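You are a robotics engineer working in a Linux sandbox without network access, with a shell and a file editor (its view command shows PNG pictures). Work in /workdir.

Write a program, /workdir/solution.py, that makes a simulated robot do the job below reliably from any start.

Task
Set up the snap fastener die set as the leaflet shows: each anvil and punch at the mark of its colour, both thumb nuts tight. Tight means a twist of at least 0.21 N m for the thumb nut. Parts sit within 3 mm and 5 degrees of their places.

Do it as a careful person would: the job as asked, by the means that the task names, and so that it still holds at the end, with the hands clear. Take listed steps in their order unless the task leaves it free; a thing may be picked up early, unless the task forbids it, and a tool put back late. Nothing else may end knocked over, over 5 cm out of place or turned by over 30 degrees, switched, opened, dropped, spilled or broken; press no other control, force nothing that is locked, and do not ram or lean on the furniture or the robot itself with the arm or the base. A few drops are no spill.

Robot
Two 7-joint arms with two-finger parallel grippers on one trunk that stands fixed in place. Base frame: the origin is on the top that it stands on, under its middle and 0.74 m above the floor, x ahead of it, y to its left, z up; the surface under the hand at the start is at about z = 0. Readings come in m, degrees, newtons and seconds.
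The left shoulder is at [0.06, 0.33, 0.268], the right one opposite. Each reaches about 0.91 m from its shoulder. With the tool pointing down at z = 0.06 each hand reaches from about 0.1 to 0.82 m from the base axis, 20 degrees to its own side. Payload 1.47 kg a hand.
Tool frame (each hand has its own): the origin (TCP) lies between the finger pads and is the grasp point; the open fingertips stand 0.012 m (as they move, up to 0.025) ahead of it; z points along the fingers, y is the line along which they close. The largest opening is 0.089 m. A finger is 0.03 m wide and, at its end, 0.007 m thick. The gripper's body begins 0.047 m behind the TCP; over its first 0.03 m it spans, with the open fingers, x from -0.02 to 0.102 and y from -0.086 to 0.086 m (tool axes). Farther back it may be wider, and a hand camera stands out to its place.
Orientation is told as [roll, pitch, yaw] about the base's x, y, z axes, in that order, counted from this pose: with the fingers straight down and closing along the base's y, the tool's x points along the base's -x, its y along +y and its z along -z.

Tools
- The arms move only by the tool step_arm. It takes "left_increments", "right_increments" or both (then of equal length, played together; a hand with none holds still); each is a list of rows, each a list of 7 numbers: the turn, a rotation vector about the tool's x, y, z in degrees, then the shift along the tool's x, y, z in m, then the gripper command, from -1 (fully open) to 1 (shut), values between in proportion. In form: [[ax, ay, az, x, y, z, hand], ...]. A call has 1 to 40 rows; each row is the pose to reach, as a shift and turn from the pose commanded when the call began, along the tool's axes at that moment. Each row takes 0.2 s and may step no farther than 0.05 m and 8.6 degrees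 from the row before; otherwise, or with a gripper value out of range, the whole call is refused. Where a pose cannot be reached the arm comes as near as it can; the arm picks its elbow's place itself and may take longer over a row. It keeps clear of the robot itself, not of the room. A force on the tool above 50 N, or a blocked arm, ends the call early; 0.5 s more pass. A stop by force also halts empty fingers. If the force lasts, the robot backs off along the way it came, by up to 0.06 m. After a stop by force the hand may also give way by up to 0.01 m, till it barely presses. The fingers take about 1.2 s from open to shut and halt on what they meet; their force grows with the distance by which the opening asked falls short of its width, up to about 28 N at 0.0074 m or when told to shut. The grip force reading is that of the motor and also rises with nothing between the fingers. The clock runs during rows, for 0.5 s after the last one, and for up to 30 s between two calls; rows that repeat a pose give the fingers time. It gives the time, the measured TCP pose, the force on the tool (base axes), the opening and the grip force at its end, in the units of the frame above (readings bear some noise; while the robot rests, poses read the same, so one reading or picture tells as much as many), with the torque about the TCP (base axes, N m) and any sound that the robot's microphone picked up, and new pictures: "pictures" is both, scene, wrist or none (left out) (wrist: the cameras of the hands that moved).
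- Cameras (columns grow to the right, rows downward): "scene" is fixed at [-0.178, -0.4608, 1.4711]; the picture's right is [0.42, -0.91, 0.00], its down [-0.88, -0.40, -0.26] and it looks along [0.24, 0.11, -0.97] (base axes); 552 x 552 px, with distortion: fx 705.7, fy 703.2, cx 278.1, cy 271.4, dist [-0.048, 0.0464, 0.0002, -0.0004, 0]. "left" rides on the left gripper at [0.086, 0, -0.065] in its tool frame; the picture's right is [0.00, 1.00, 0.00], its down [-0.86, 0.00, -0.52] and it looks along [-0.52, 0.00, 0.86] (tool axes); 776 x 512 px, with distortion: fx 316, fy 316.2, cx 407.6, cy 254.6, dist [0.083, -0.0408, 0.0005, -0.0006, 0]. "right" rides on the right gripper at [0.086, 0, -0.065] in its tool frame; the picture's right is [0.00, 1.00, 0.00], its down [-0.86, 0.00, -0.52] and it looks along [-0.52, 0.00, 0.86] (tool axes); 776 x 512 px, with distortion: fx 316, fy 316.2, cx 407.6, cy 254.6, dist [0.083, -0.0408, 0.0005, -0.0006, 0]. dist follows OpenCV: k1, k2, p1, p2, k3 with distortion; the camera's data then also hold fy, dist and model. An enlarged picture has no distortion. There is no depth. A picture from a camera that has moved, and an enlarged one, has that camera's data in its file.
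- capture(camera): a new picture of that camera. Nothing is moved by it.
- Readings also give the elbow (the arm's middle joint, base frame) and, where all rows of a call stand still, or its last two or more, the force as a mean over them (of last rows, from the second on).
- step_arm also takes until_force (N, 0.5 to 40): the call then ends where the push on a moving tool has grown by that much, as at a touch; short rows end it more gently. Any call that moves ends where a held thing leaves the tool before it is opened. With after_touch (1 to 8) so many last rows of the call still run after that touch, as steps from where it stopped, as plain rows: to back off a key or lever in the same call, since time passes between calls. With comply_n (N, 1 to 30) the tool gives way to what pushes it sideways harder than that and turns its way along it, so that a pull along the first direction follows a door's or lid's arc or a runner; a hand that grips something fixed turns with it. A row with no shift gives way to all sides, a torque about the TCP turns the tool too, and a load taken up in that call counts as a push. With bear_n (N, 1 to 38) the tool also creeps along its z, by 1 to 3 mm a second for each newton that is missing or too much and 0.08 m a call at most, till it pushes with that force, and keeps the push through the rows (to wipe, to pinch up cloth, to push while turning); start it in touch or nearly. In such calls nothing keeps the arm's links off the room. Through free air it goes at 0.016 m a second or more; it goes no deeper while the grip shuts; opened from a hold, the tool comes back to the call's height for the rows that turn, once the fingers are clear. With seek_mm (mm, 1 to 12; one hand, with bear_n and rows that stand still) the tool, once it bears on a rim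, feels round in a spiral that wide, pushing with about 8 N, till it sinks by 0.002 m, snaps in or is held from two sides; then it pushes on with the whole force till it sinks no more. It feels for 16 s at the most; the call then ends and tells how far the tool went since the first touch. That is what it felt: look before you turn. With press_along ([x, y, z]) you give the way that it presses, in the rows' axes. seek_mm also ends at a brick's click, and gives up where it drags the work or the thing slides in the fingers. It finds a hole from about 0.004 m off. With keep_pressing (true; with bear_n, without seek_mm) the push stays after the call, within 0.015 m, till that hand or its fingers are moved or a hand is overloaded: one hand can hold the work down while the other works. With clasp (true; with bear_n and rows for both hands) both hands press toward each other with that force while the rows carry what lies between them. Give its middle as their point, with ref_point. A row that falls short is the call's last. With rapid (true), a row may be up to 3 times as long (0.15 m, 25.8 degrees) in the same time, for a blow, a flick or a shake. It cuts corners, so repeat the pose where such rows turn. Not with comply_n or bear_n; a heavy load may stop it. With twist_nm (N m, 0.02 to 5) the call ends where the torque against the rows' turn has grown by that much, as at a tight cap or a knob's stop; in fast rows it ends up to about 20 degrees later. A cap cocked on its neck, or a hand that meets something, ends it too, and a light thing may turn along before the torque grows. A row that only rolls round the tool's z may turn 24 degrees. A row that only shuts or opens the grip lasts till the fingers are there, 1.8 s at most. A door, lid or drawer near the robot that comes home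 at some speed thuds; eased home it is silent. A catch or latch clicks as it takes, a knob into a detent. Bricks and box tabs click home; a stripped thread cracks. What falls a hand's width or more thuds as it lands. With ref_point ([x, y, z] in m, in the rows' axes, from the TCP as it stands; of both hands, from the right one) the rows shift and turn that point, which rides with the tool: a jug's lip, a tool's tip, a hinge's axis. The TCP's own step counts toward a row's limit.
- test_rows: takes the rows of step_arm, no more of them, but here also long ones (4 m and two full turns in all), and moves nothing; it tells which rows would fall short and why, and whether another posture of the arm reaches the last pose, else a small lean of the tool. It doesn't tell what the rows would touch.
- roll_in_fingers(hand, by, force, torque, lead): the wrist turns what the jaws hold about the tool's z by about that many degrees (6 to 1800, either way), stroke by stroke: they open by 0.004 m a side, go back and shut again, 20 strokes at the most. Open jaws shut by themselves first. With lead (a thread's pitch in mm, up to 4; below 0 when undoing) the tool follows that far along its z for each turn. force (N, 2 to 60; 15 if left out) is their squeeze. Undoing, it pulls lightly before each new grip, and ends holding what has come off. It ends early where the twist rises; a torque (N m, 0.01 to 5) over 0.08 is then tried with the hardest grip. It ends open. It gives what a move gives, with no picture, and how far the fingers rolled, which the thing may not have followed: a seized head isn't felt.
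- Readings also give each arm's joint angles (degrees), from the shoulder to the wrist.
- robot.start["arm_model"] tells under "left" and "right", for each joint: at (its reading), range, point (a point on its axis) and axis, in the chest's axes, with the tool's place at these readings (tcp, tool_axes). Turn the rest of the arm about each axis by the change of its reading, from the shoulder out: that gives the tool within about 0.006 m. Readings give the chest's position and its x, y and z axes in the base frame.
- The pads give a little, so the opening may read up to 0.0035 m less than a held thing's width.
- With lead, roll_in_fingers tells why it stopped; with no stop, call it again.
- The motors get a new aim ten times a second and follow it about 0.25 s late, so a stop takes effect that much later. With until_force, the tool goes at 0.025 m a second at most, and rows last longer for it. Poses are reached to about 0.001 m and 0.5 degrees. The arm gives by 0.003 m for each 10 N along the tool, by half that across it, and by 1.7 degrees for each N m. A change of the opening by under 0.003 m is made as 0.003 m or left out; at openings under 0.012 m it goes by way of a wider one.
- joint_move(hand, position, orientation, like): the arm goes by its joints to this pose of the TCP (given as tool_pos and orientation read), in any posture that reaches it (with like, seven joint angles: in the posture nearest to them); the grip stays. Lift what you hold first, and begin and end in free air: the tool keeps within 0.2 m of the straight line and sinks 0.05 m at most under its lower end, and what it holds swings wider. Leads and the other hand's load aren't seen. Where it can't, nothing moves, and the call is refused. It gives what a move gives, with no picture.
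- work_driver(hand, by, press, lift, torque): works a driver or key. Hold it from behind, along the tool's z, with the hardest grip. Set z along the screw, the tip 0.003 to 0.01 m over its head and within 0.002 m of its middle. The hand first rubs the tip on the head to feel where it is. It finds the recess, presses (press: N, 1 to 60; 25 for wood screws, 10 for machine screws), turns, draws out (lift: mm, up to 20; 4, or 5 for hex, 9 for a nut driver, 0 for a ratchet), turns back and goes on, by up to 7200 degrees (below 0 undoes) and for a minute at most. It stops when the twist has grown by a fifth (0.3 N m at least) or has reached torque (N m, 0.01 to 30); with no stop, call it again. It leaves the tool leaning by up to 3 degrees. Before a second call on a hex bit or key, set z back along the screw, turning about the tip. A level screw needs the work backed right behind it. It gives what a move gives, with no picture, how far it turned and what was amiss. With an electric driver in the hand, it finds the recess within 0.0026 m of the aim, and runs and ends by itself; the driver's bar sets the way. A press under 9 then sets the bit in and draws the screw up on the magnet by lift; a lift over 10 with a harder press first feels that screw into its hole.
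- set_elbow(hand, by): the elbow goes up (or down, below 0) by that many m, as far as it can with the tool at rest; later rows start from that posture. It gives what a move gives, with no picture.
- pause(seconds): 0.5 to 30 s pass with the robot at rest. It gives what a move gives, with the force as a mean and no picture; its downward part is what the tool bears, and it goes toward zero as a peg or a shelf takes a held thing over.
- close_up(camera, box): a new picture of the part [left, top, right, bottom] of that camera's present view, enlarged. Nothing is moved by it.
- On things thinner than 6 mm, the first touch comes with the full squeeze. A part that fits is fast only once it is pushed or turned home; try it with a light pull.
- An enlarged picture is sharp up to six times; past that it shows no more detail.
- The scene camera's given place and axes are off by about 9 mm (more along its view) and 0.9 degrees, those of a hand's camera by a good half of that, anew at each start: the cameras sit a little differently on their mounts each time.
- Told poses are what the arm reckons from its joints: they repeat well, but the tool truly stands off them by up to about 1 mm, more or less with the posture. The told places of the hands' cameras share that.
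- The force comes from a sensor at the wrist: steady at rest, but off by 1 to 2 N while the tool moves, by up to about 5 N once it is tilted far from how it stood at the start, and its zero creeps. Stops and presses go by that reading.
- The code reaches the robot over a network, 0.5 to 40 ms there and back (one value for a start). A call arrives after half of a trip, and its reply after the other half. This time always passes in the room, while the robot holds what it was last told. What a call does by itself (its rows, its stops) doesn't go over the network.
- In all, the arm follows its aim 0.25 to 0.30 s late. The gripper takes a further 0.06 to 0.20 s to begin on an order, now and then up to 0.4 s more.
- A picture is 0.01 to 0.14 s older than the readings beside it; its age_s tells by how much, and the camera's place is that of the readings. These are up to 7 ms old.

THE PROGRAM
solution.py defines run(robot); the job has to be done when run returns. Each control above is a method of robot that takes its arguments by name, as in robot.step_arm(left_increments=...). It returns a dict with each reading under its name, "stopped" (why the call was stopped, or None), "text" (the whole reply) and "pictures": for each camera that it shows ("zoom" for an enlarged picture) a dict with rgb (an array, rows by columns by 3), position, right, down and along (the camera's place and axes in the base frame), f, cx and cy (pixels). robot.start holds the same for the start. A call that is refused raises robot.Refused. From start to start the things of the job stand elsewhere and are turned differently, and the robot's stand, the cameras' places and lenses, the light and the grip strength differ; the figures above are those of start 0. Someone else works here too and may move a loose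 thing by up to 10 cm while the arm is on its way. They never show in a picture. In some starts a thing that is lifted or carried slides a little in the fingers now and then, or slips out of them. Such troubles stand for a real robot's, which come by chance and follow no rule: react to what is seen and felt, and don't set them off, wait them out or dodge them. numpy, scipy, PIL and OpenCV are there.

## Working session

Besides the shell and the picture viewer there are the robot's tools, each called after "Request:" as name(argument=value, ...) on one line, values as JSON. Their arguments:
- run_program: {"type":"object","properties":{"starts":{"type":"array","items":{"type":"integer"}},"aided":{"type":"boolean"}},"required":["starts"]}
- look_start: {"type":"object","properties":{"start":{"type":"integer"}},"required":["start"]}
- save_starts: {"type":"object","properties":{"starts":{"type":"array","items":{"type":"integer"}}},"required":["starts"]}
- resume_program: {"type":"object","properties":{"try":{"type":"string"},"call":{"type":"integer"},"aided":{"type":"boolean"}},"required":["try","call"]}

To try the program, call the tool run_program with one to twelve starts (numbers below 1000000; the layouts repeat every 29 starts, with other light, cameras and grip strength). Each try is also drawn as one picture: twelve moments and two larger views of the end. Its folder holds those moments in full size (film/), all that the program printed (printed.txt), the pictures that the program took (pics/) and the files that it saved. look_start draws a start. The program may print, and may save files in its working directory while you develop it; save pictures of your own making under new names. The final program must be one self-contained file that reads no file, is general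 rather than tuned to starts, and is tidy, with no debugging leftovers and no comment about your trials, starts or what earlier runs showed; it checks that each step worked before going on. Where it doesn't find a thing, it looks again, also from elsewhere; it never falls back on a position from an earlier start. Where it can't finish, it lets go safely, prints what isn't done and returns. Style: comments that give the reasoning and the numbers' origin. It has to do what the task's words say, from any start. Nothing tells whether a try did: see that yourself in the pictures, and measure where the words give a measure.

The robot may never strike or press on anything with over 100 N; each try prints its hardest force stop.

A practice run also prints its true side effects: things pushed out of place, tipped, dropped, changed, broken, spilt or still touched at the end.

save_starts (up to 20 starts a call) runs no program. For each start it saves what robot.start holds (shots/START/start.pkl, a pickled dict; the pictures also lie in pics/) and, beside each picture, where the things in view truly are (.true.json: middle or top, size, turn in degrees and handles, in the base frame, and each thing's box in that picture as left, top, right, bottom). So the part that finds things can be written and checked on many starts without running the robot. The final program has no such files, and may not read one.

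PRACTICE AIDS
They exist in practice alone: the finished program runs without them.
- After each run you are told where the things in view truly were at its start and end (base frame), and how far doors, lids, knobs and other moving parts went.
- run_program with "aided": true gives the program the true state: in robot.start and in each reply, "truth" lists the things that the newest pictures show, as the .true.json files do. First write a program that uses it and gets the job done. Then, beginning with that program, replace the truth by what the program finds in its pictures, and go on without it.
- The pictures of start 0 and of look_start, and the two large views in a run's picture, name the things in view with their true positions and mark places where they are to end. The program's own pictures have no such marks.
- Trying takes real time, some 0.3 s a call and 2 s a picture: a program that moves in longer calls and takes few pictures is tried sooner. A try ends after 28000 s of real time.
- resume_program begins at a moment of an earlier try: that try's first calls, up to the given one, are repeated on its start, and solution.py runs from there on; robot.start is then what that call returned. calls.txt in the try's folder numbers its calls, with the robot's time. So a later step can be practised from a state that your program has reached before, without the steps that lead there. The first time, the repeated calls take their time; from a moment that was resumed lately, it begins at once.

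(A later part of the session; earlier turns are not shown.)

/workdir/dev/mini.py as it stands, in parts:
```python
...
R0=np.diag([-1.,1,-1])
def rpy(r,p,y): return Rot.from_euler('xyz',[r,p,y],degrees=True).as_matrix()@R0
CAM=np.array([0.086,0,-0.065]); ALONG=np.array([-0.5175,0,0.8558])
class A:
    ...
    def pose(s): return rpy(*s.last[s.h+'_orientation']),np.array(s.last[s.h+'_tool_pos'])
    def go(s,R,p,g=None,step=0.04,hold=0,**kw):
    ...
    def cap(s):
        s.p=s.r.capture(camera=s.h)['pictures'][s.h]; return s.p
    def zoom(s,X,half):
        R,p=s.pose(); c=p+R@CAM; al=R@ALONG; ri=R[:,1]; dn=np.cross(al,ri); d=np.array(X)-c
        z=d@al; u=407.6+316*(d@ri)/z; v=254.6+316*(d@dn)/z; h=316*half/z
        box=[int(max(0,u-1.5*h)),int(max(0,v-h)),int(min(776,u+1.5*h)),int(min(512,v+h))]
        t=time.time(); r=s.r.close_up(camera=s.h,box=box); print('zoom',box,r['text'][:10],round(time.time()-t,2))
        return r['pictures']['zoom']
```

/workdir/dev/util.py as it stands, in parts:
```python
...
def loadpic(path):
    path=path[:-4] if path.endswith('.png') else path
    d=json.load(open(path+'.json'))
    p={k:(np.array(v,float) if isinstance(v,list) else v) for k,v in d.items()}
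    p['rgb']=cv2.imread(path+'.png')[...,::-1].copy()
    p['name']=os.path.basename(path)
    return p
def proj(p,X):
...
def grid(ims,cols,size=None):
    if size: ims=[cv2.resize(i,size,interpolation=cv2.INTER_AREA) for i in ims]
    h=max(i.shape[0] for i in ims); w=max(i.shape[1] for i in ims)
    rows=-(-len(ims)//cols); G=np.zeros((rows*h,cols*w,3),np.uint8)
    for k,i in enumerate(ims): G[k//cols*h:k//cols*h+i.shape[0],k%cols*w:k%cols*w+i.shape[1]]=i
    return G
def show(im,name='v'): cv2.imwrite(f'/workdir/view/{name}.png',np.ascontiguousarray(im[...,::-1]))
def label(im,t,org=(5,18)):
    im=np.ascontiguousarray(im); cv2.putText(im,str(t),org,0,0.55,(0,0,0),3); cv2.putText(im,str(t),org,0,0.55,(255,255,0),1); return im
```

Request:
run_program(starts=[9])

```text
start 9: the program ran to its end; ended at 32 s after 38 calls; force stops 0; side effects: none; picture: runs/003_start9/film.png
truly, at the start (base frame, m): anvil middle [0.139, 0.071, 0.013], turned 12.0 degrees; punch middle [0.425, 0.019, 0.01], turned 100.0 degrees; urethane spring middle [0.252, -0.381, 0.01], turned 64.0 degrees; anvil middle [0.313, 0.052, 0.013], turned -161.0 degrees; punch middle [0.367, 0.206, 0.01], turned 16.0 degrees; urethane spring middle [0.142, -0.409, 0.01], turned 176.0 degrees; anvil middle [0.275, 0.26, 0.011], turned 161.0 degrees; punch middle [0.335, 0.16, 0.038], turned -90.0 degrees; urethane spring middle [0.547, -0.339, 0.01], turned 31.0 degrees; cloth fence middle [0.47, 0.154, 0.008], turned 87.0 degrees; guide plate middle [0.379, -0.288, 0.01], turned -110.0 degrees; pillar spacer middle [0.184, -0.286, 0.02], turned -126.0 degrees; pillar spacer middle [0.45, -0.08, 0.02], turned -47.0 degrees; finger guard middle [0.425, 0.24, 0.035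], turned -90.0 degrees; thumb nut middle [0.2, -0.428, 0.009], turned 111.0 degrees; thumb nut middle [0.384, -0.462, 0.009], turned -146.0 degrees
truly, at the end (base frame, m): anvil middle [0.139, 0.071, 0.013], turned 12.0 degrees; punch middle [0.425, 0.019, 0.01], turned 100.0 degrees; urethane spring middle [0.252, -0.381, 0.01], turned 64.0 degrees; anvil middle [0.313, 0.052, 0.013], turned -161.0 degrees; punch middle [0.367, 0.206, 0.01], turned 16.0 degrees; urethane spring middle [0.142, -0.409, 0.01], turned 176.0 degrees; anvil middle [0.275, 0.26, 0.011], turned 161.0 degrees; punch middle [0.335, 0.16, 0.038], turned -90.0 degrees; urethane spring middle [0.547, -0.339, 0.01], turned 31.0 degrees; cloth fence middle [0.47, 0.154, 0.008], turned 87.0 degrees; guide plate middle [0.379, -0.288, 0.01], turned -110.0 degrees; pillar spacer middle [0.184, -0.286, 0.02], turned -126.0 degrees; pillar spacer middle [0.45, -0.08, 0.02], turned -47.0 degrees; finger guard middle [0.425, 0.24, 0.035], turned -90.0 degrees; thumb nut middle [0.2, -0.428, 0.009], turned 111.0 degrees; thumb nut middle [0.384, -0.462, 0.009], turned -146.0 degrees
15.5, -56.7, 181.1, -77.8, 120.0, -81.4]
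zoom [173, 239, 390, 384] 3.58 times 0.64
zoom [306, 269, 499, 398] 4.04 times 0.5
zoom [412, 294, 587, 410] 4.50 times 0.52
right t 11.4 to [0.3464 0.019  0.1332] err mm [ 0.9 -1.4 -0.2] deg [ 0.2  0.1 -0.2] F [0.6, 0.0, 0.3] open 0.0887 0.0 None [157.6, -89.8, -73.2, 122.3, -80.6, 103.9, -78.8]
zoom [332, 258, 486, 361] 5.03 times 0.86
right t 13.1 to [ 0.3714 -0.08    0.1432] err mm [-0.2  0.8  0.9] deg [-0.2  0.  -0.1] F [0.4, 0.3, -0.1] open 0.0887 0.2 None [140.5, -93.2, -68.8, 131.4, -78.0, 108.1, -86.7]
zoom [349, 271, 464, 348] 6.72 times 0.58
right t 15.3 to [ 0.3004 -0.288   0.1332] err mm [ 0.9 -0.5 -0.2] deg [ 0.1 -0.2  0. ] F [0.5, 0.6, 0.3] open 0.0887 0.0 None [85.5, -98.0, -62.2, 160.3, -66.2, 106.6, -112.7]
zoom [243, 199, 572, 418] 2.38 times 0.64
right t 16.5 to [ 0.1734 -0.381   0.1332] err mm [56.5 40.7 -0.6] deg [0.  0.  0.1] F [0.3, 0.3, 0.4] open 0.0887 0.0 None [54.9, -102.1, -52.2, 172.6, -53.7, 106.5, -131.2]
zoom [293, 211, 402, 284] 7.04 times 0.72
right t 18.3 to [ 0.3054 -0.462   0.1332] err mm [-0.4 -0.5  0.8] deg [-0.   0.2  0.1] F [0.3, 0.2, 0.0] open 0.0887 0.0 None [53.2, -95.1, -64.9, 154.3, -69.2, 105.5, -150.9]
zoom [360, 278, 456, 342] 8.09 times 0.54
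right t 20.9 to [ 0.33 -0.33  0.33] err mm [-0.3  0.4 -0.4] deg [-0.1  0.2  0.1] F [0.5, 0.4, -0.1] open 0.0887 0.0 None [78.7, -68.0, -38.9, 131.0, -37.5, 107.6, -131.2]
left t 23.9 to [0.2142 0.052  0.1207] err mm [ 0.6 -1.3  1.1] deg [-0.2  -0.    0.17] F [0.0, 0.2, 0.1] open 0.0887 0.0 None [63.3, -22.9, 2.2, 159.8, -12.8, 39.5, -104.8]
zoom [361, 276, 457, 340] 8.07 times 0.84
left t 26.9 to [0.1762 0.26   0.1187] err mm [  6.  -29.3   1.7] deg [0.2  0.3  0.03] F [0.1, -0.1, 0.3] open 0.0887 0.0 None [99.5, -116.0, -47.5, 181.2, -57.7, 116.7, -84.3]
zoom [396, 272, 493, 336] 8.04 times 0.6
left t 28.5 to [0.2362 0.16   0.1377] err mm [ 0.2  0.  -0.2] deg [ 0.2  -0.2   0.04] F [0.0, 0.2, 0.1] open 0.0887 0.2 None [115.0, -87.8, -56.4, 166.0, -66.7, 98.0, -77.8]
zoom [291, 232, 522, 386] 3.37 times 0.71
left t 30.4 to [0.3712 0.154  0.1157] err mm [-0.5  0.8 -0.2] deg [-0.3   0.1   0.05] F [0.0, 0.1, 0.3] open 0.0887 0.1 None [116.8, -86.2, -72.7, 149.5, -83.0, 94.6, -93.2]
zoom [301, 240, 512, 381] 3.68 times 0.75
left t 32.0 to [0.3262 0.24   0.1427] err mm [ 0.3 -1.2  0.5] deg [0.1  0.   0.12] F [0.1, 0.0, 0.1] open 0.0887 0.0 None [95.6, -94.3, -60.9, 161.1, -73.5, 101.1, -103.3]
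zoom [293, 232, 524, 386] 3.37 times 0.57
```

```bash
cd /workdir; d=$(ls -d runs/*|tail -1); echo $d; cat $d/printed.txt; ls $d/pics | grep png | tr '\n' ' '
```

```text
runs/003_start9
left t 2.4 to [0.33 0.33 0.33] err mm [ 0.2 -0.1 -0.3] deg [ 0.1 -0.  -0.2] F [0.1, -0.1, 0.0] open 0.0887 0.0 None [49.0, -50.8, -29.9, 133.7, -22.8, 92.8, -152.3]
right t 4.8 to [ 0.2182 -0.11    0.1466] err mm [-0.5 -0.6  0.4] deg [ 0.  -0.1  0.1] F [0.3, 0.3, 0.2] open 0.0887 0.0 None [68.8, -27.4, -22.3, 154.5, 1.4, 60.9, -131.2]
zoom [201, 207, 614, 482] 1.92 times 0.51
zoom [162, 259, 418, 430] 3.06 times 0.58
zoom [280, 259, 536, 430] 3.07 times 0.5
zoom [398, 260, 654, 430] 3.08 times 0.57
right t 7.0 to [ 0.1392 -0.11    0.1131] err mm [0.9 0.6 0.1] deg [ 0.19  0.1  -0.33] F [0.5, 0.0, 0.1] open 0.0887 0.0 None [72.2, -45.0, 16.8, 175.2, -11.0, 47.1, -87.8]
zoom [206, 284, 389, 406] 4.27 times 0.52
zoom [316, 284, 499, 406] 4.27 times 0.53
zoom [425, 283, 609, 405] 4.27 times 0.53
right t 8.8 to [ 0.2121 -0.2363  0.1131] err mm [-45.4  81.8   1.4] deg [-4.900e-01 -2.000e-02 -3.744e+01] F [0.6, 0.0, 0.1] open 0.0887 0.1 None [130.2, -115.5, -56.7, 181.1, -77.8, 120.0, -81.4]
zoom [173, 239, 390, 384] 3.58 times 0.64
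zoom [306, 269, 499, 398] 4.04 times 0.5
zoom [412, 294, 587, 410] 4.50 times 0.52
right t 11.4 to [0.3464 0.019  0.1332] err mm [ 0.9 -1.4 -0.2] deg [ 0.2  0.1 -0.2] F [0.6, 0.0, 0.3] open 0.0887 0.0 None [157.6, -89.8, -73.2, 122.3, -80.6, 103.9, -78.8]
zoom [332, 258, 486, 361] 5.03 times 0.86
right t 13.1 to [ 0.3714 -0.08    0.1432] err mm [-0.2  0.8  0.9] deg [-0.2  0.  -0.1] F [0.4, 0.3, -0.1] open 0.0887 0.2 None [140.5, -93.2, -68.8, 131.4, -78.0, 108.1, -86.7]
zoom [349, 271, 464, 348] 6.72 times 0.58
right t 15.3 to [ 0.3004 -0.288   0.1332] err mm [ 0.9 -0.5 -0.2] deg [ 0.1 -0.2  0. ] F [0.5, 0.6, 0.3] open 0.0887 0.0 None [85.5, -98.0, -62.2, 160.3, -66.2, 106.6, -112.7]
zoom [243, 199, 572, 418] 2.38 times 0.64
right t 16.5 to [ 0.1734 -0.381   0.1332] err mm [56.5 40.7 -0.6] deg [0.  0.  0.1] F [0.3, 0.3, 0.4] open 0.0887 0.0 None [54.9, -102.1, -52.2, 172.6, -53.7, 106.5, -131.2]
zoom [293, 211, 402, 284] 7.04 times 0.72
right t 18.3 to [ 0.3054 -0.462   0.1332] err mm [-0.4 -0.5  0.8] deg [-0.   0.2  0.1] F [0.3, 0.2, 0.0] open 0.0887 0.0 None [53.2, -95.1, -64.9, 154.3, -69.2, 105.5, -150.9]
zoom [360, 278, 456, 342] 8.09 times 0.54
right t 20.9 to [ 0.33 -0.33  0.33] err mm [-0.3  0.4 -0.4] deg [-0.1  0.2  0.1] F [0.5, 0.4, -0.1] open 0.0887 0.0 None [78.7, -68.0, -38.9, 131.0, -37.5, 107.6, -131.2]
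left t 23.9 to [0.2142 0.052  0.1207] err mm [ 0.6 -1.3  1.1] deg [-0.2  -0.    0.17] F [0.0, 0.2, 0.1] open 0.0887 0.0 None [63.3, -22.9, 2.2, 159.8, -12.8, 39.5, -104.8]
zoom [361, 276, 457, 340] 8.07 times 0.84
left t 26.9 to [0.1762 0.26   0.1187] err mm [  6.  -29.3   1.7] deg [0.2  0.3  0.03] F [0.1, -0.1, 0.3] open 0.0887 0.0 None [99.5, -116.0, -47.5, 181.2, -57.7, 116.7, -84.3]
zoom [396, 272, 493, 336] 8.04 times 0.6
left t 28.5 to [0.2362 0.16   0.1377] err mm [ 0.2  0.  -0.2] deg [ 0.2  -0.2   0.04] F [0.0, 0.2, 0.1] open 0.0887 0.2 None [115.0, -87.8, -56.4, 166.0, -66.7, 98.0, -77.8]
zoom [291, 232, 522, 386] 3.37 times 0.71
left t 30.4 to [0.3712 0.154  0.1157] err mm [-0.5  0.8 -0.2] deg [-0.3   0.1   0.05] F [0.0, 0.1, 0.3] open 0.0887 0.1 None [116.8, -86.2, -72.7, 149.5, -83.0, 94.6, -93.2]
zoom [301, 240, 512, 381] 3.68 times 0.75
left t 32.0 to [0.3262 0.24   0.1427] err mm [ 0.3 -1.2  0.5] deg [0.1  0.   0.12] F [0.1, 0.0, 0.1] open 0.0887 0.0 None [95.6, -94.3, -60.9, 161.1, -73.5, 101.1, -103.3]
zoom [293, 232, 524, 386] 3.37 times 0.57
000_left.png 000_right.png 000_scene.png 003_right.png 004_zoom.png 005_zoom.png 006_zoom.png 007_zoom.png 010_right.png 011_zoom.png 012_zoom.png 013_zoom.png 015_right.png 016_zoom.png 017_zoom.png 018_zoom.png 021_zoom.png 023_zoom.png 025_zoom.png 028_zoom.png 030_zoom.png 034_zoom.png 036_zoom.png 038_zoom.png 041_zoom.png 043_zoom.png 
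```

```bash
cd /workdir/dev; python3 - <<'E'
from util import *
d='/workdir/runs/003_start9/pics/'
f=lambda n: label(loadpic(d+f'{n:03d}_zoom')['rgb'][::-1,::-1],n)
show(grid([f(n) for n in [4,5,6,11,12,16]],2),'v')
show(grid([f(n) for n in [21,23,25,28,30,34,36,38,41,43]],3,(620,410)),'v2')
E
```

```text
(no output)
```

View /workdir/view/v.png

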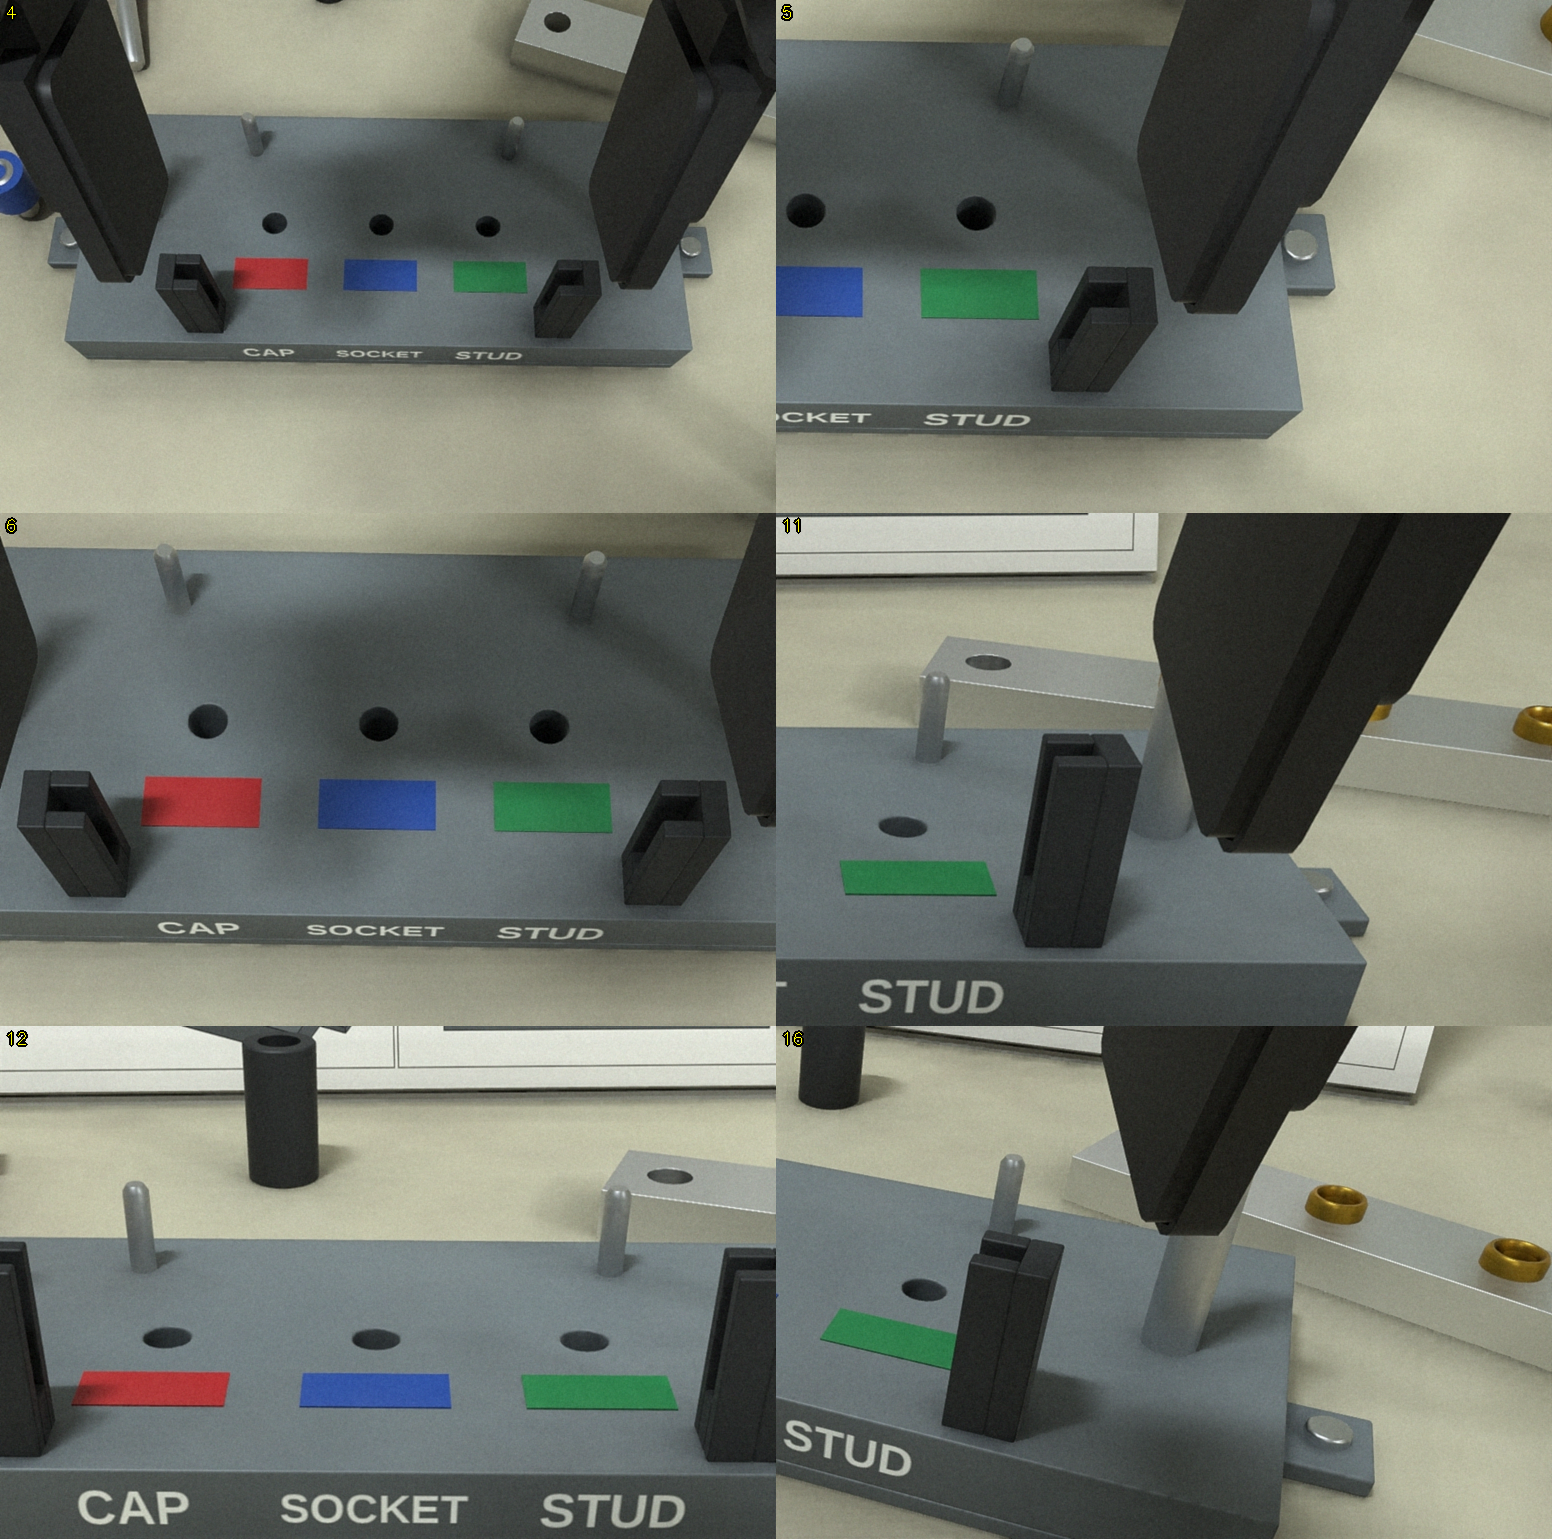

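View /workdir/view/v2.png

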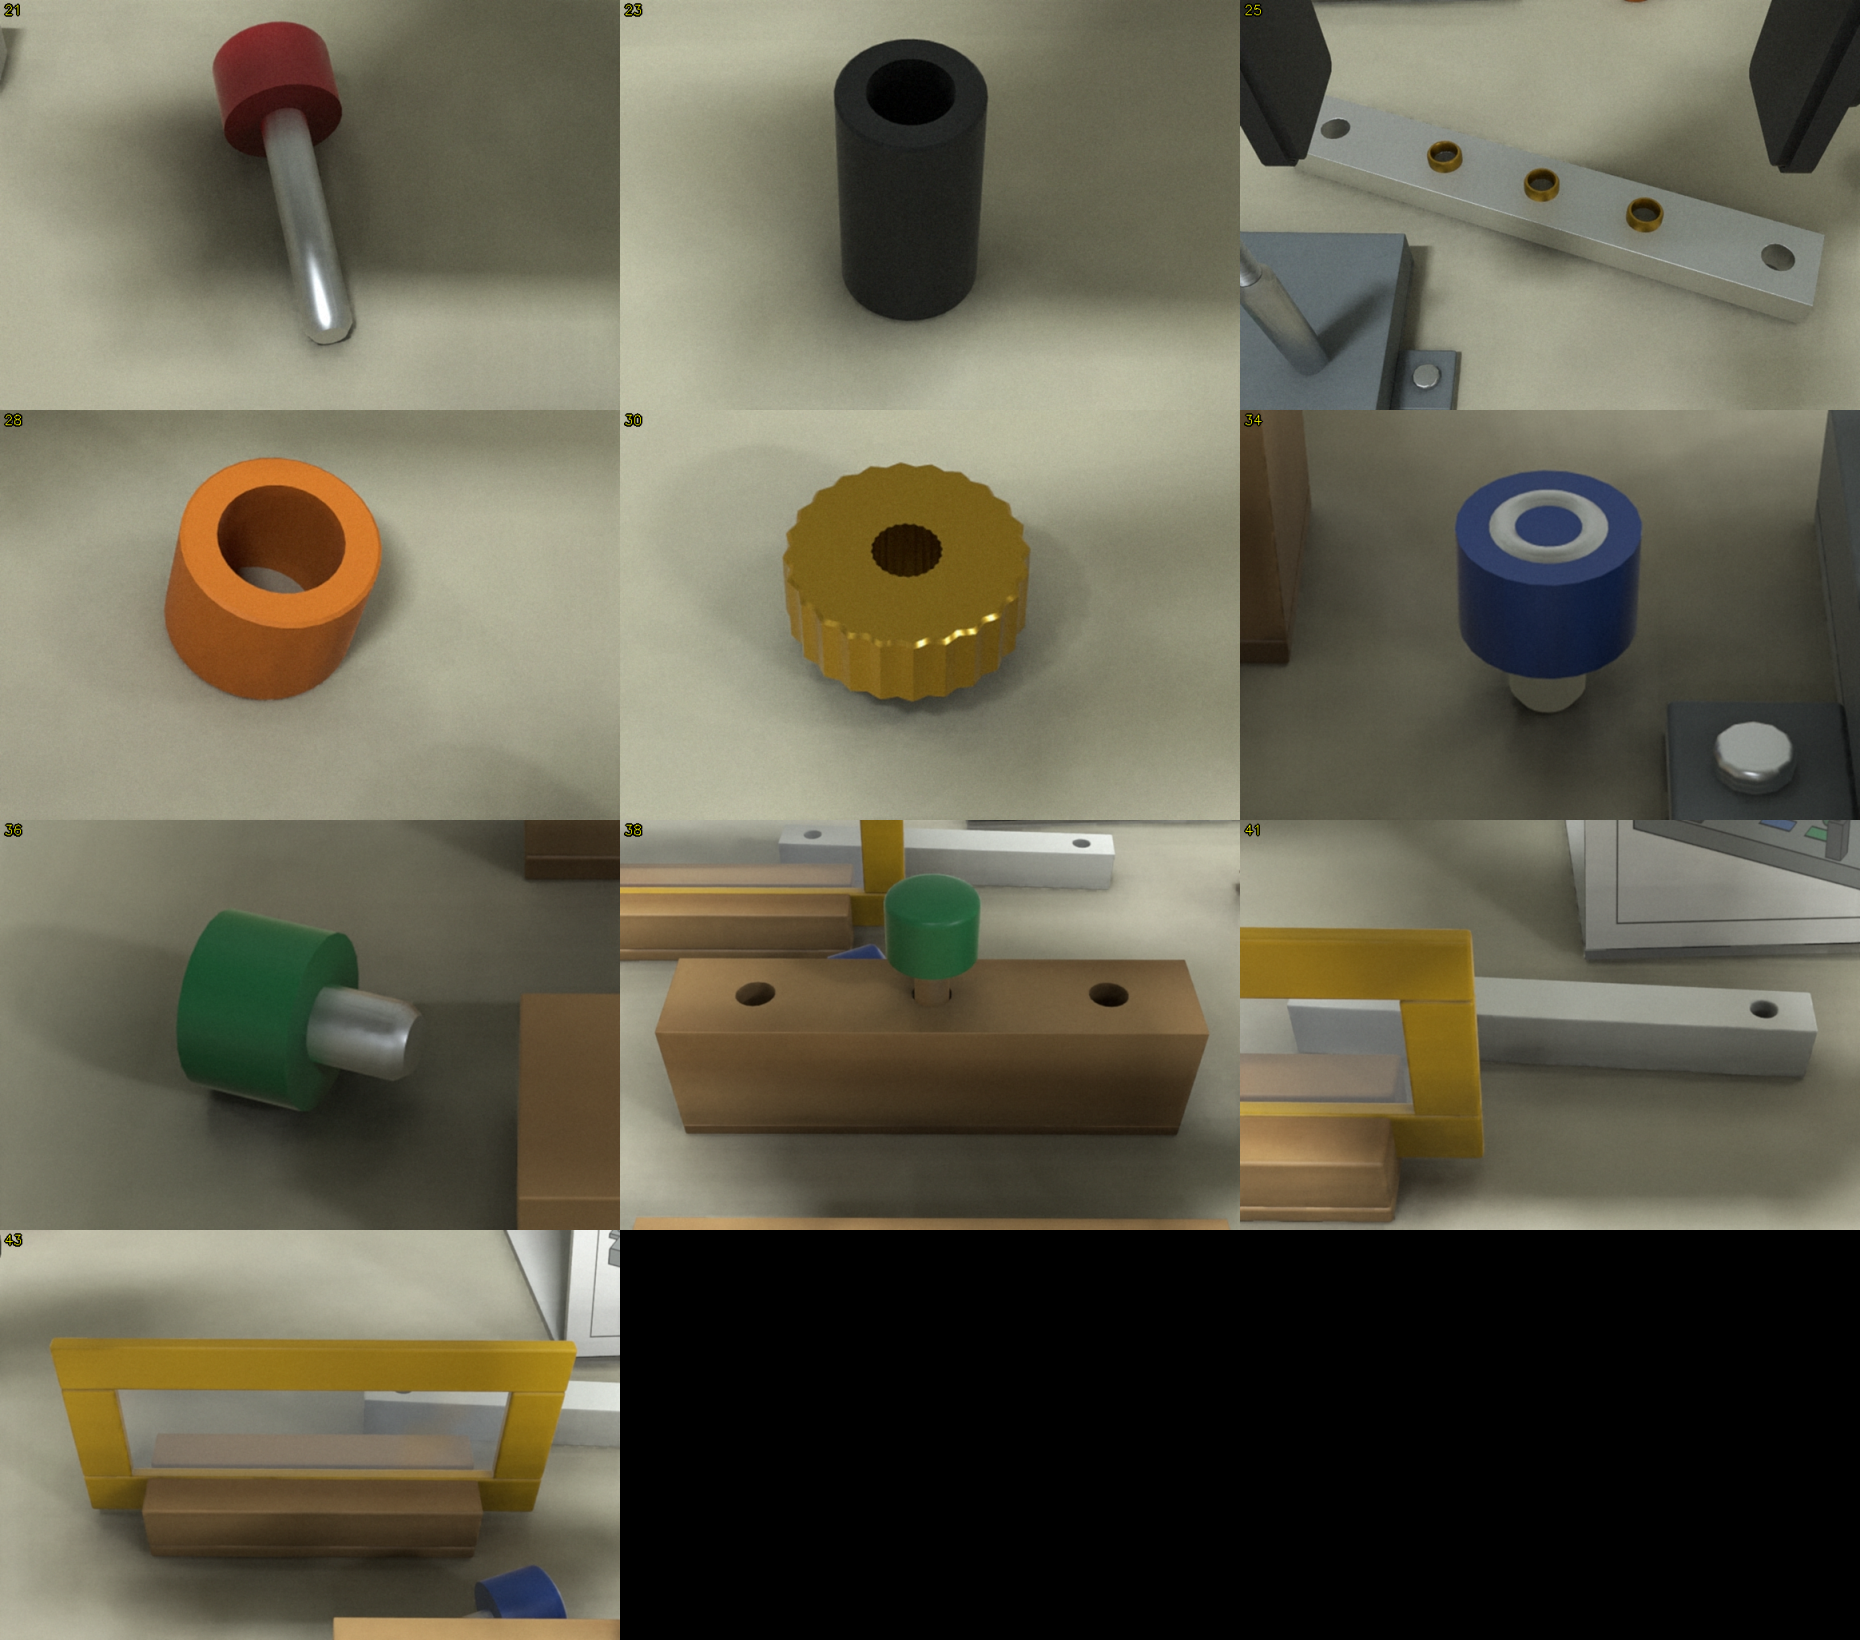

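```bash
cd /workdir; cat dev/mini.py > solution.py; cat >> solution.py <<'E'
def jm(a,R,p):
    e=Rot.from_matrix(R@R0).as_euler('xyz',degrees=True)
    a.last=a.r.joint_move(hand=a.h,position=[float(v) for v in p],orientation=[float(v) for v in e])
    print('jm',a.h,a.last['t'],a.last[a.h+'_tool_pos'],a.last[a.h+'_joint angles'])
def run(robot):
    L=A(robot,'left'); R=A(robot,'right')
    # right camera looks horizontally toward +y at left hand
    P=np.array([0.33,0.12,0.22])
    Rr=rpy(0,-58.8,90)
    jm(R,Rr,P+[0,0,0.06]-Rr@(CAM+ALONG*0.36)); R.go(*R.pose(),hold=2)
    for yaw in (0,90):
        jm(L,rpy(0,0,yaw),P)
        for g in ((-1,0.45) if yaw==0 else (-1,0,0.45,1)):
            L.go(rpy(0,0,yaw),P,g=g,hold=8)
            R.zoom(P+[0,0,0.06],0.10)
        R.zoom(P+[0,0,0.01],0.05)
        R.cap()
        L.cap()
    L.go(rpy(0,0,0),[0.33,0.33,0.33],g=-1)
    Rr=rpy(0,-30,150)
    jm(R,Rr,[0.25,-0.12,0.3]); R.cap()
    Rr=rpy(0,-40,100)
    jm(R,Rr,[0.15,-0.15,0.25]); R.cap()
E
```

```text
(no output)
```

Request:
run_program(starts=[9], aided=true)

```text
start 9: the program ran to its end; ended at 31 s after 27 calls; force stops 0; side effects: none; picture: runs/004_start9/film.png
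truly, at the start (base frame, m): anvil middle [0.139, 0.071, 0.013], turned 12.0 degrees; punch middle [0.425, 0.019, 0.01], turned 100.0 degrees; urethane spring middle [0.252, -0.381, 0.01], turned 64.0 degrees; anvil middle [0.313, 0.052, 0.013], turned -161.0 degrees; punch middle [0.367, 0.206, 0.01], turned 16.0 degrees; urethane spring middle [0.142, -0.409, 0.01], turned 176.0 degrees; anvil middle [0.275, 0.26, 0.011], turned 161.0 degrees; punch middle [0.335, 0.16, 0.038], turned -90.0 degrees; urethane spring middle [0.547, -0.339, 0.01], turned 31.0 degrees; cloth fence middle [0.47, 0.154, 0.008], turned 87.0 degrees; guide plate middle [0.379, -0.288, 0.01], turned -110.0 degrees; pillar spacer middle [0.184, -0.286, 0.02], turned -126.0 degrees; pillar spacer middle [0.45, -0.08, 0.02], turned -47.0 degrees; finger guard middle [0.425, 0.24, 0.035], turned -90.0 degrees; thumb nut middle [0.2, -0.428, 0.009], turned 111.0 degrees; thumb nut middle [0.384, -0.462, 0.009], turned -146.0 degrees
truly, at the end (base frame, m): anvil middle [0.139, 0.071, 0.013], turned 12.0 degrees; punch middle [0.425, 0.019, 0.01], turned 100.0 degrees; anvil middle [0.313, 0.052, 0.013], turned -161.0 degrees; punch middle [0.367, 0.206, 0.01], turned 16.0 degrees; anvil middle [0.275, 0.26, 0.011], turned 161.0 degrees; punch middle [0.335, 0.16, 0.038], turned -90.0 degrees; urethane spring middle [0.547, -0.339, 0.01], turned 31.0 degrees; cloth fence middle [0.47, 0.154, 0.008], turned 87.0 degrees; guide plate middle [0.379, -0.288, 0.01], turned -110.0 degrees; pillar spacer middle [0.184, -0.286, 0.02], turned -126.0 degrees; pillar spacer middle [0.45, -0.08, 0.02], turned -47.0 degrees; finger guard middle [0.425, 0.24, 0.035], turned -90.0 degrees
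jm right 4.8 [0.3303, -0.1396, 0.3201] [-15.1, -40.3, 9.5, 151.1, 64.0, 87.5, 67.0]
right t 6.0 to [ 0.3303 -0.1396  0.3201] err mm [-0.2  0.  -0.1] deg [-0.   -0.1   0.03] F [0.2, 0.4, 0.0] open 0.0887 0.1 None [-15.1, -40.3, 9.4, 151.2, 64.0, 87.5, 66.9]
jm left 7.1 [0.3293, 0.1201, 0.2194] [61.4, -26.2, -21.1, 141.8, -10.4, 63.5, -133.1]
left t 9.5 to [0.33 0.12 0.22] err mm [0.6 0.2 0.8] deg [ 0.1 -0.  -0.1] F [-0.2, 0.1, -0.1] open 0.0887 0.0 None [61.4, -26.2, -21.2, 141.6, -10.3, 63.5, -133.3]
zoom [275, 166, 539, 342] 2.93 times 0.7
left t 11.9 to [0.33 0.12 0.22] err mm [ 0.4 -0.4 -0.3] deg [-0.3 -0.   0.4] F [0.0, 0.1, 0.0] open 0.0245 0.0 None [61.3, -26.4, -21.2, 142.0, -10.1, 63.0, -132.9]
zoom [275, 166, 539, 342] 2.93 times 0.76
zoom [341, 166, 473, 254] 5.87 times 0.54
jm left 14.3 [0.3303, 0.1199, 0.2194] [-2.2, -30.2, 35.4, 141.3, 18.8, 65.5, -68.6]
left t 16.7 to [0.33 0.12 0.22] err mm [-0.4  0.   1. ] deg [ 0.  -0.3  0.1] F [0.0, 0.2, 0.0] open 0.0887 0.0 None [-1.9, -30.8, 35.3, 141.5, 18.8, 65.4, -68.5]
zoom [275, 166, 539, 342] 2.93 times 0.6
left t 19.1 to [0.33 0.12 0.22] err mm [ 0.4  0.1 -0.4] deg [ 0.   0.  -0.2] F [-0.2, 0.1, 0.1] open 0.0445 0.1 None [-2.0, -30.3, 35.3, 141.4, 18.7, 65.3, -68.7]
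zoom [275, 166, 539, 342] 2.93 times 0.78
left t 21.5 to [0.33 0.12 0.22] err mm [-0.5 -0.1 -0.2] deg [ 0.   0.  -0.2] F [-0.1, 0.1, 0.0] open 0.0245 0.0 None [-1.8, -30.5, 35.3, 141.5, 18.7, 65.4, -68.7]
zoom [275, 166, 539, 342] 2.93 times 0.63
left t 24.0 to [0.33 0.12 0.22] err mm [0.6 0.1 0.5] deg [0.  0.  0.3] F [-0.1, 0.2, 0.0] open 0.0 20.4 None [-2.0, -30.3, 35.3, 141.2, 18.7, 65.5, -68.3]
zoom [275, 166, 539, 342] 2.93 times 0.56
zoom [341, 166, 473, 254] 5.87 times 0.52
left t 27.1 to [0.33 0.33 0.33] err mm [ 0.4  0.4 -0.2] deg [ 0.1 -0.1 -0.2] F [0.1, 0.2, 0.0] open 0.0884 0.0 None [15.6, -42.1, -10.4, 135.0, -7.1, 86.5, -171.9]
jm right 28.5 [0.2499, -0.1193, 0.3005] [-1.8, -30.4, 22.0, 131.9, 32.0, 98.6, 43.9]
jm right 30.6 [0.1495, -0.1497, 0.2498] [25.7, -90.1, -8.4, 174.9, 30.2, 84.4, 104.9]
```

```bash
cd /workdir; d=$(ls -d runs/*|tail -1); echo $d; ls $d/pics | grep png | tr '\n' ' '; cd dev; python3 - <<E
from util import *
fs=sorted(glob.glob('/workdir/$d/pics/*.png'))[3:]
show(grid([label(loadpic(f)['rgb'][::-1,::-1],f[-13:]) for f in fs],3,(620,410)))
E
```

```text
runs/004_start9
000_left.png 000_right.png 000_scene.png 006_zoom.png 009_zoom.png 010_zoom.png 011_right.png 012_left.png 015_zoom.png 018_zoom.png 020_zoom.png 022_zoom.png 023_zoom.png 024_right.png 025_left.png 029_right.png 032_right.png 
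```

View /workdir/view/v.png

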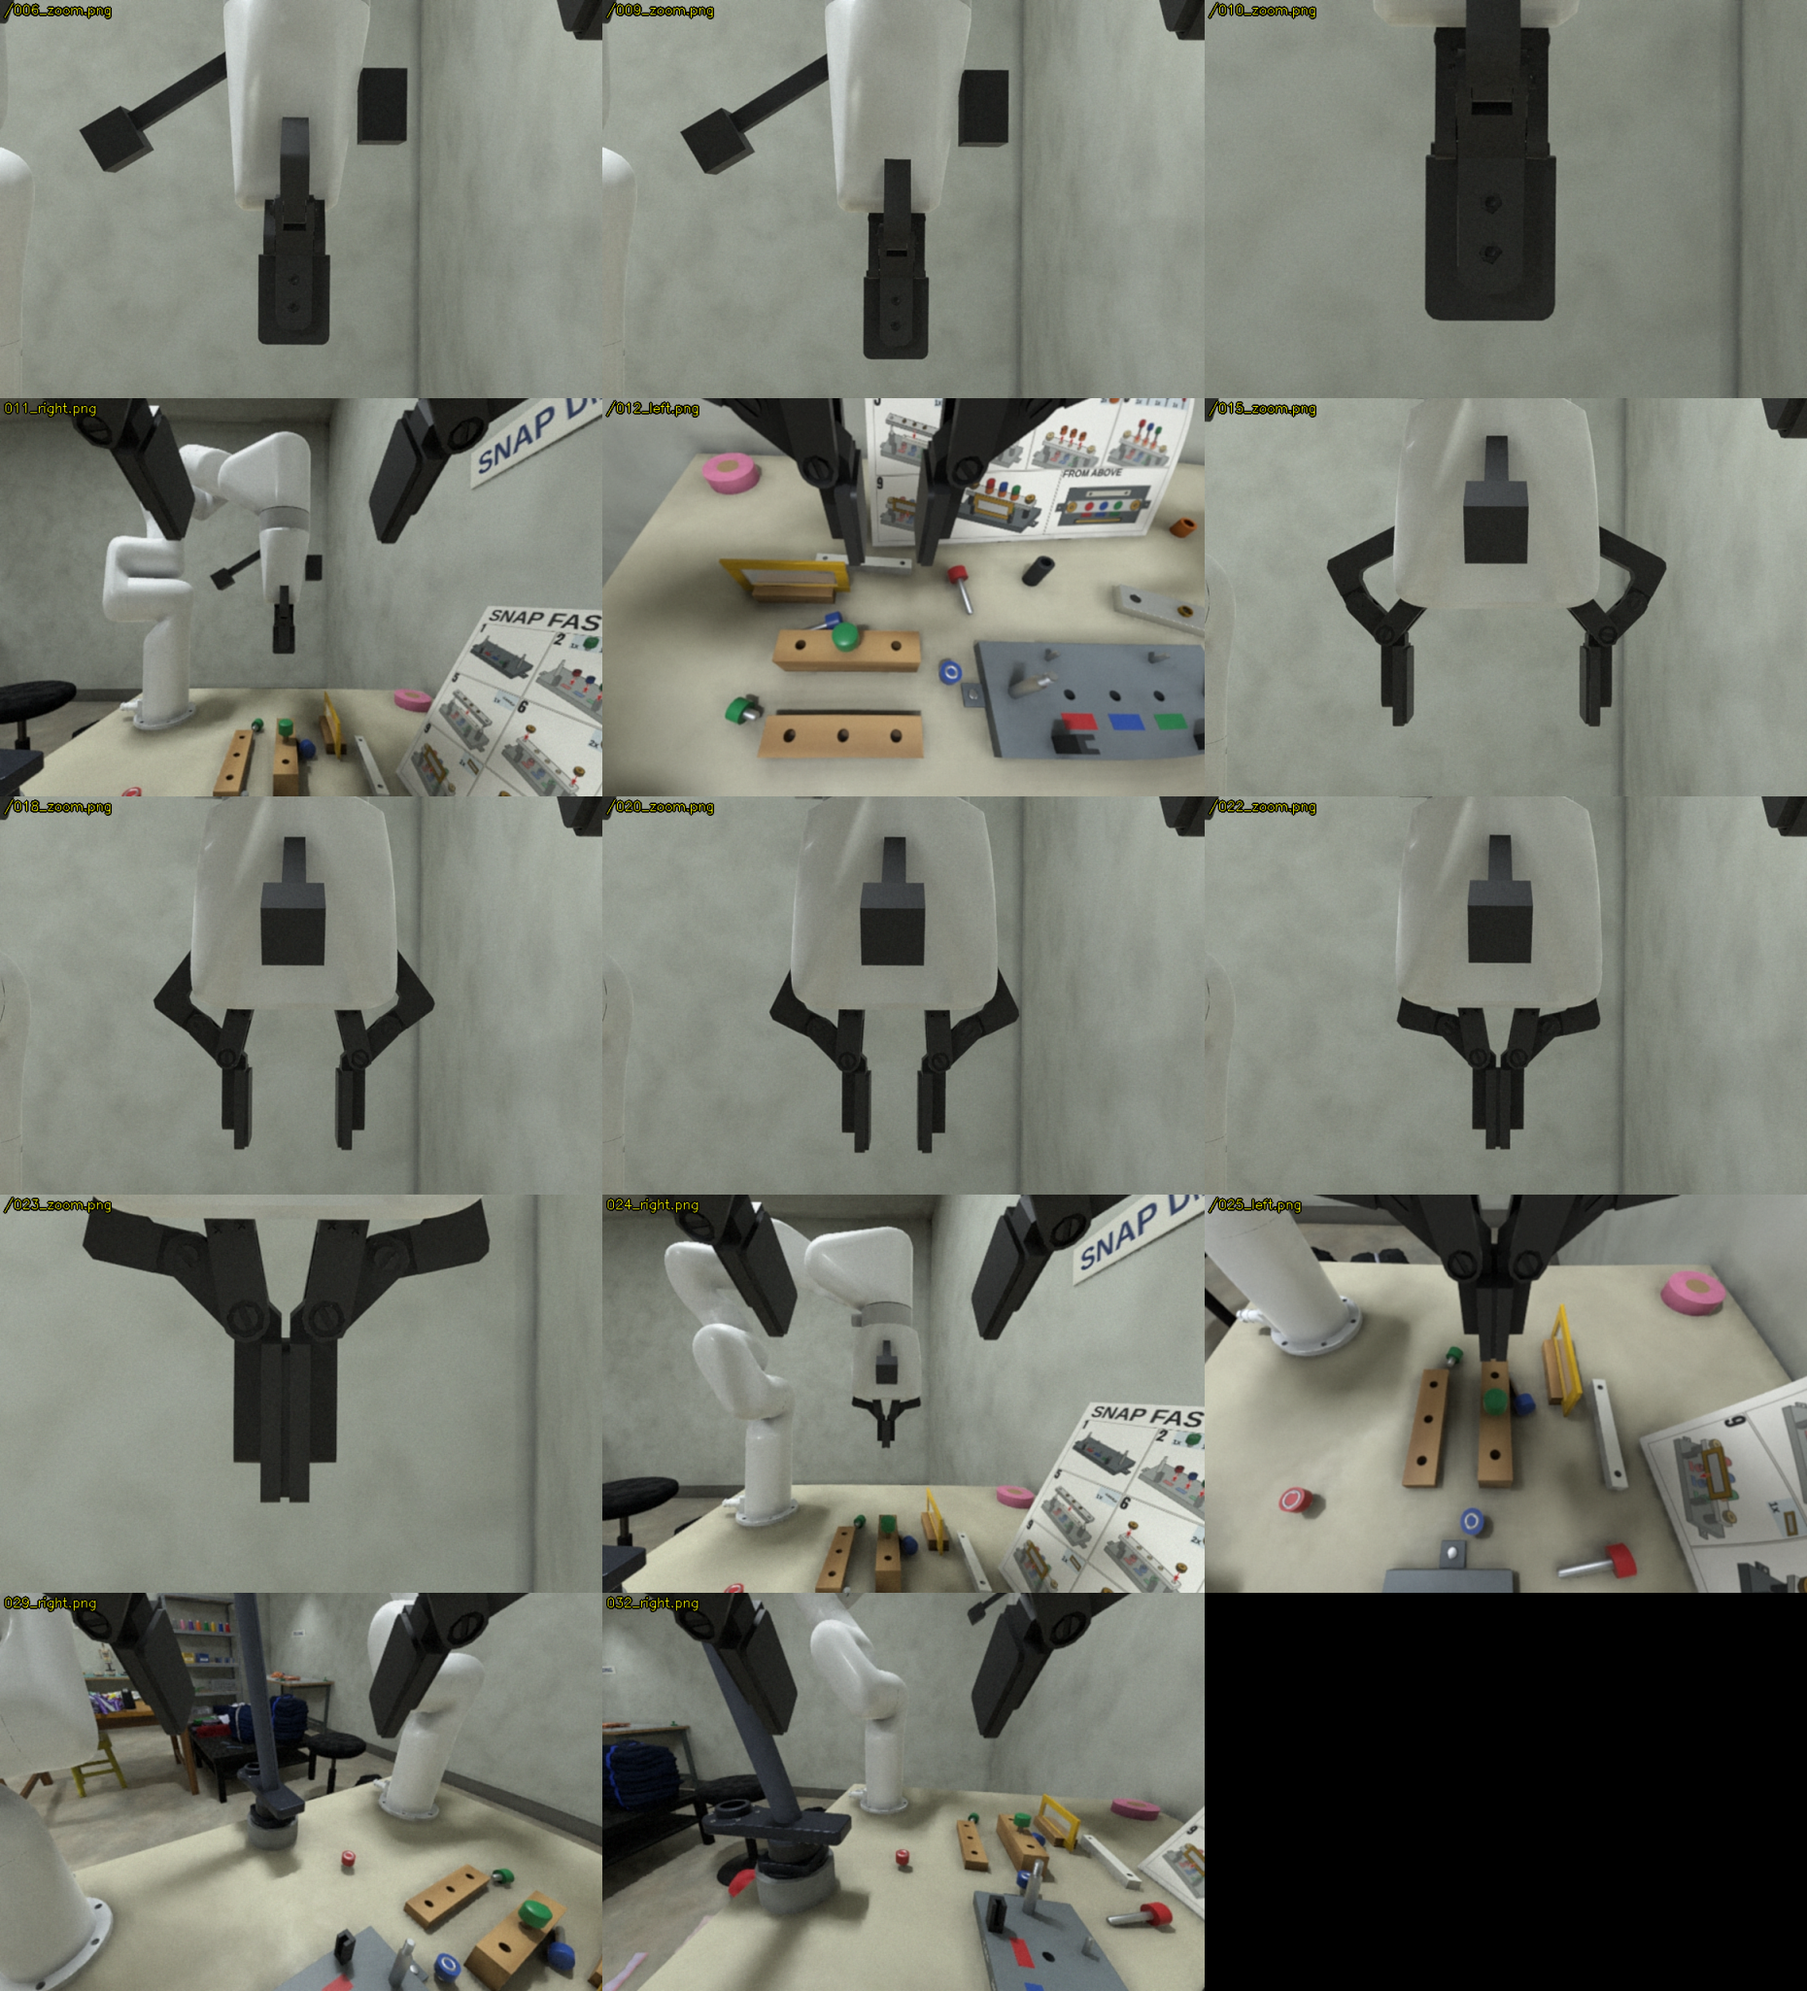

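```bash
cd /workdir/dev; cat >> util.py <<'E'
def plane(p,O,U,V,ur,vr,res=0.00025,step=10):
    """rectify on plane O+u*U+v*V; u to the right, v upward; ranges in mm"""
    us=np.arange(ur[0]/1e3,ur[1]/1e3,res); vs=np.arange(vr[1]/1e3,vr[0]/1e3,-res)
    X=np.array(O)+us[None,:,None]*np.array(U)+vs[:,None,None]*np.array(V)
    uv=np.nan_to_num(proj(p,X),nan=-100).astype(np.float32)
    im=cv2.remap(p['rgb'],uv[...,0],uv[...,1],cv2.INTER_LINEAR)
    im=(255*(im/255.)**0.6).astype(np.uint8); ov=im.copy()
    for u in range(-(-ur[0]//step)*step,ur[1],step):
        x=int(round((u-ur[0])/1e3/res)); cv2.line(ov,(x,0),(x,im.shape[0]),(255,0,0) if u==0 else (0,255,255),1)
    for v in range(-(-vr[0]//step)*step,vr[1],step):
        y=int(round((vr[1]-v)/1e3/res)); cv2.line(ov,(0,y),(im.shape[1],y),(255,0,0) if v==0 else (0,255,255),1)
    im=cv2.addWeighted(im,0.65,ov,0.35,0)
    for u in range(-(-ur[0]//step)*step,ur[1],step):
        if u%(2*step)==0: cv2.putText(im,str(u),(int((u-ur[0])/1e3/res)-8,12),0,0.4,(255,0,0),1)
    for v in range(-(-vr[0]//step)*step,vr[1],step):
        cv2.putText(im,str(v),(0,int((vr[1]-v)/1e3/res)+4),0,0.4,(255,0,0),1)
    return im
E
python3 - <<'E'
from util import *
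d='/workdir/runs/004_start9/pics/'
P=np.array([0.33,0.12,0.22])
f=lambda n,ur=(-100,100): plane(loadpic(d+f'{n:03d}_zoom'),P,[1,0,0],[0,0,1],ur,(-35,150),0.0003)
a=grid([f(9,(-130,70)),f(15),f(20),f(22)],2)
b=plane(loadpic(d+'024_right'),P,[1,0,0],[0,0,1],(-150,100),(-30,340),0.0006,20)
c=plane(loadpic(d+'011_right'),P,[1,0,0],[0,0,1],(-150,100),(-30,340),0.0006,20)
b=grid([b,c],1)
G=np.zeros((max(a.shape[0],b.shape[0]),a.shape[1]+b.shape[1],3),np.uint8); G[:a.shape[0],:a.shape[1]]=a; G[:b.shape[0],a.shape[1]:]=b
show(G)
E
```

```text
(no output)
```

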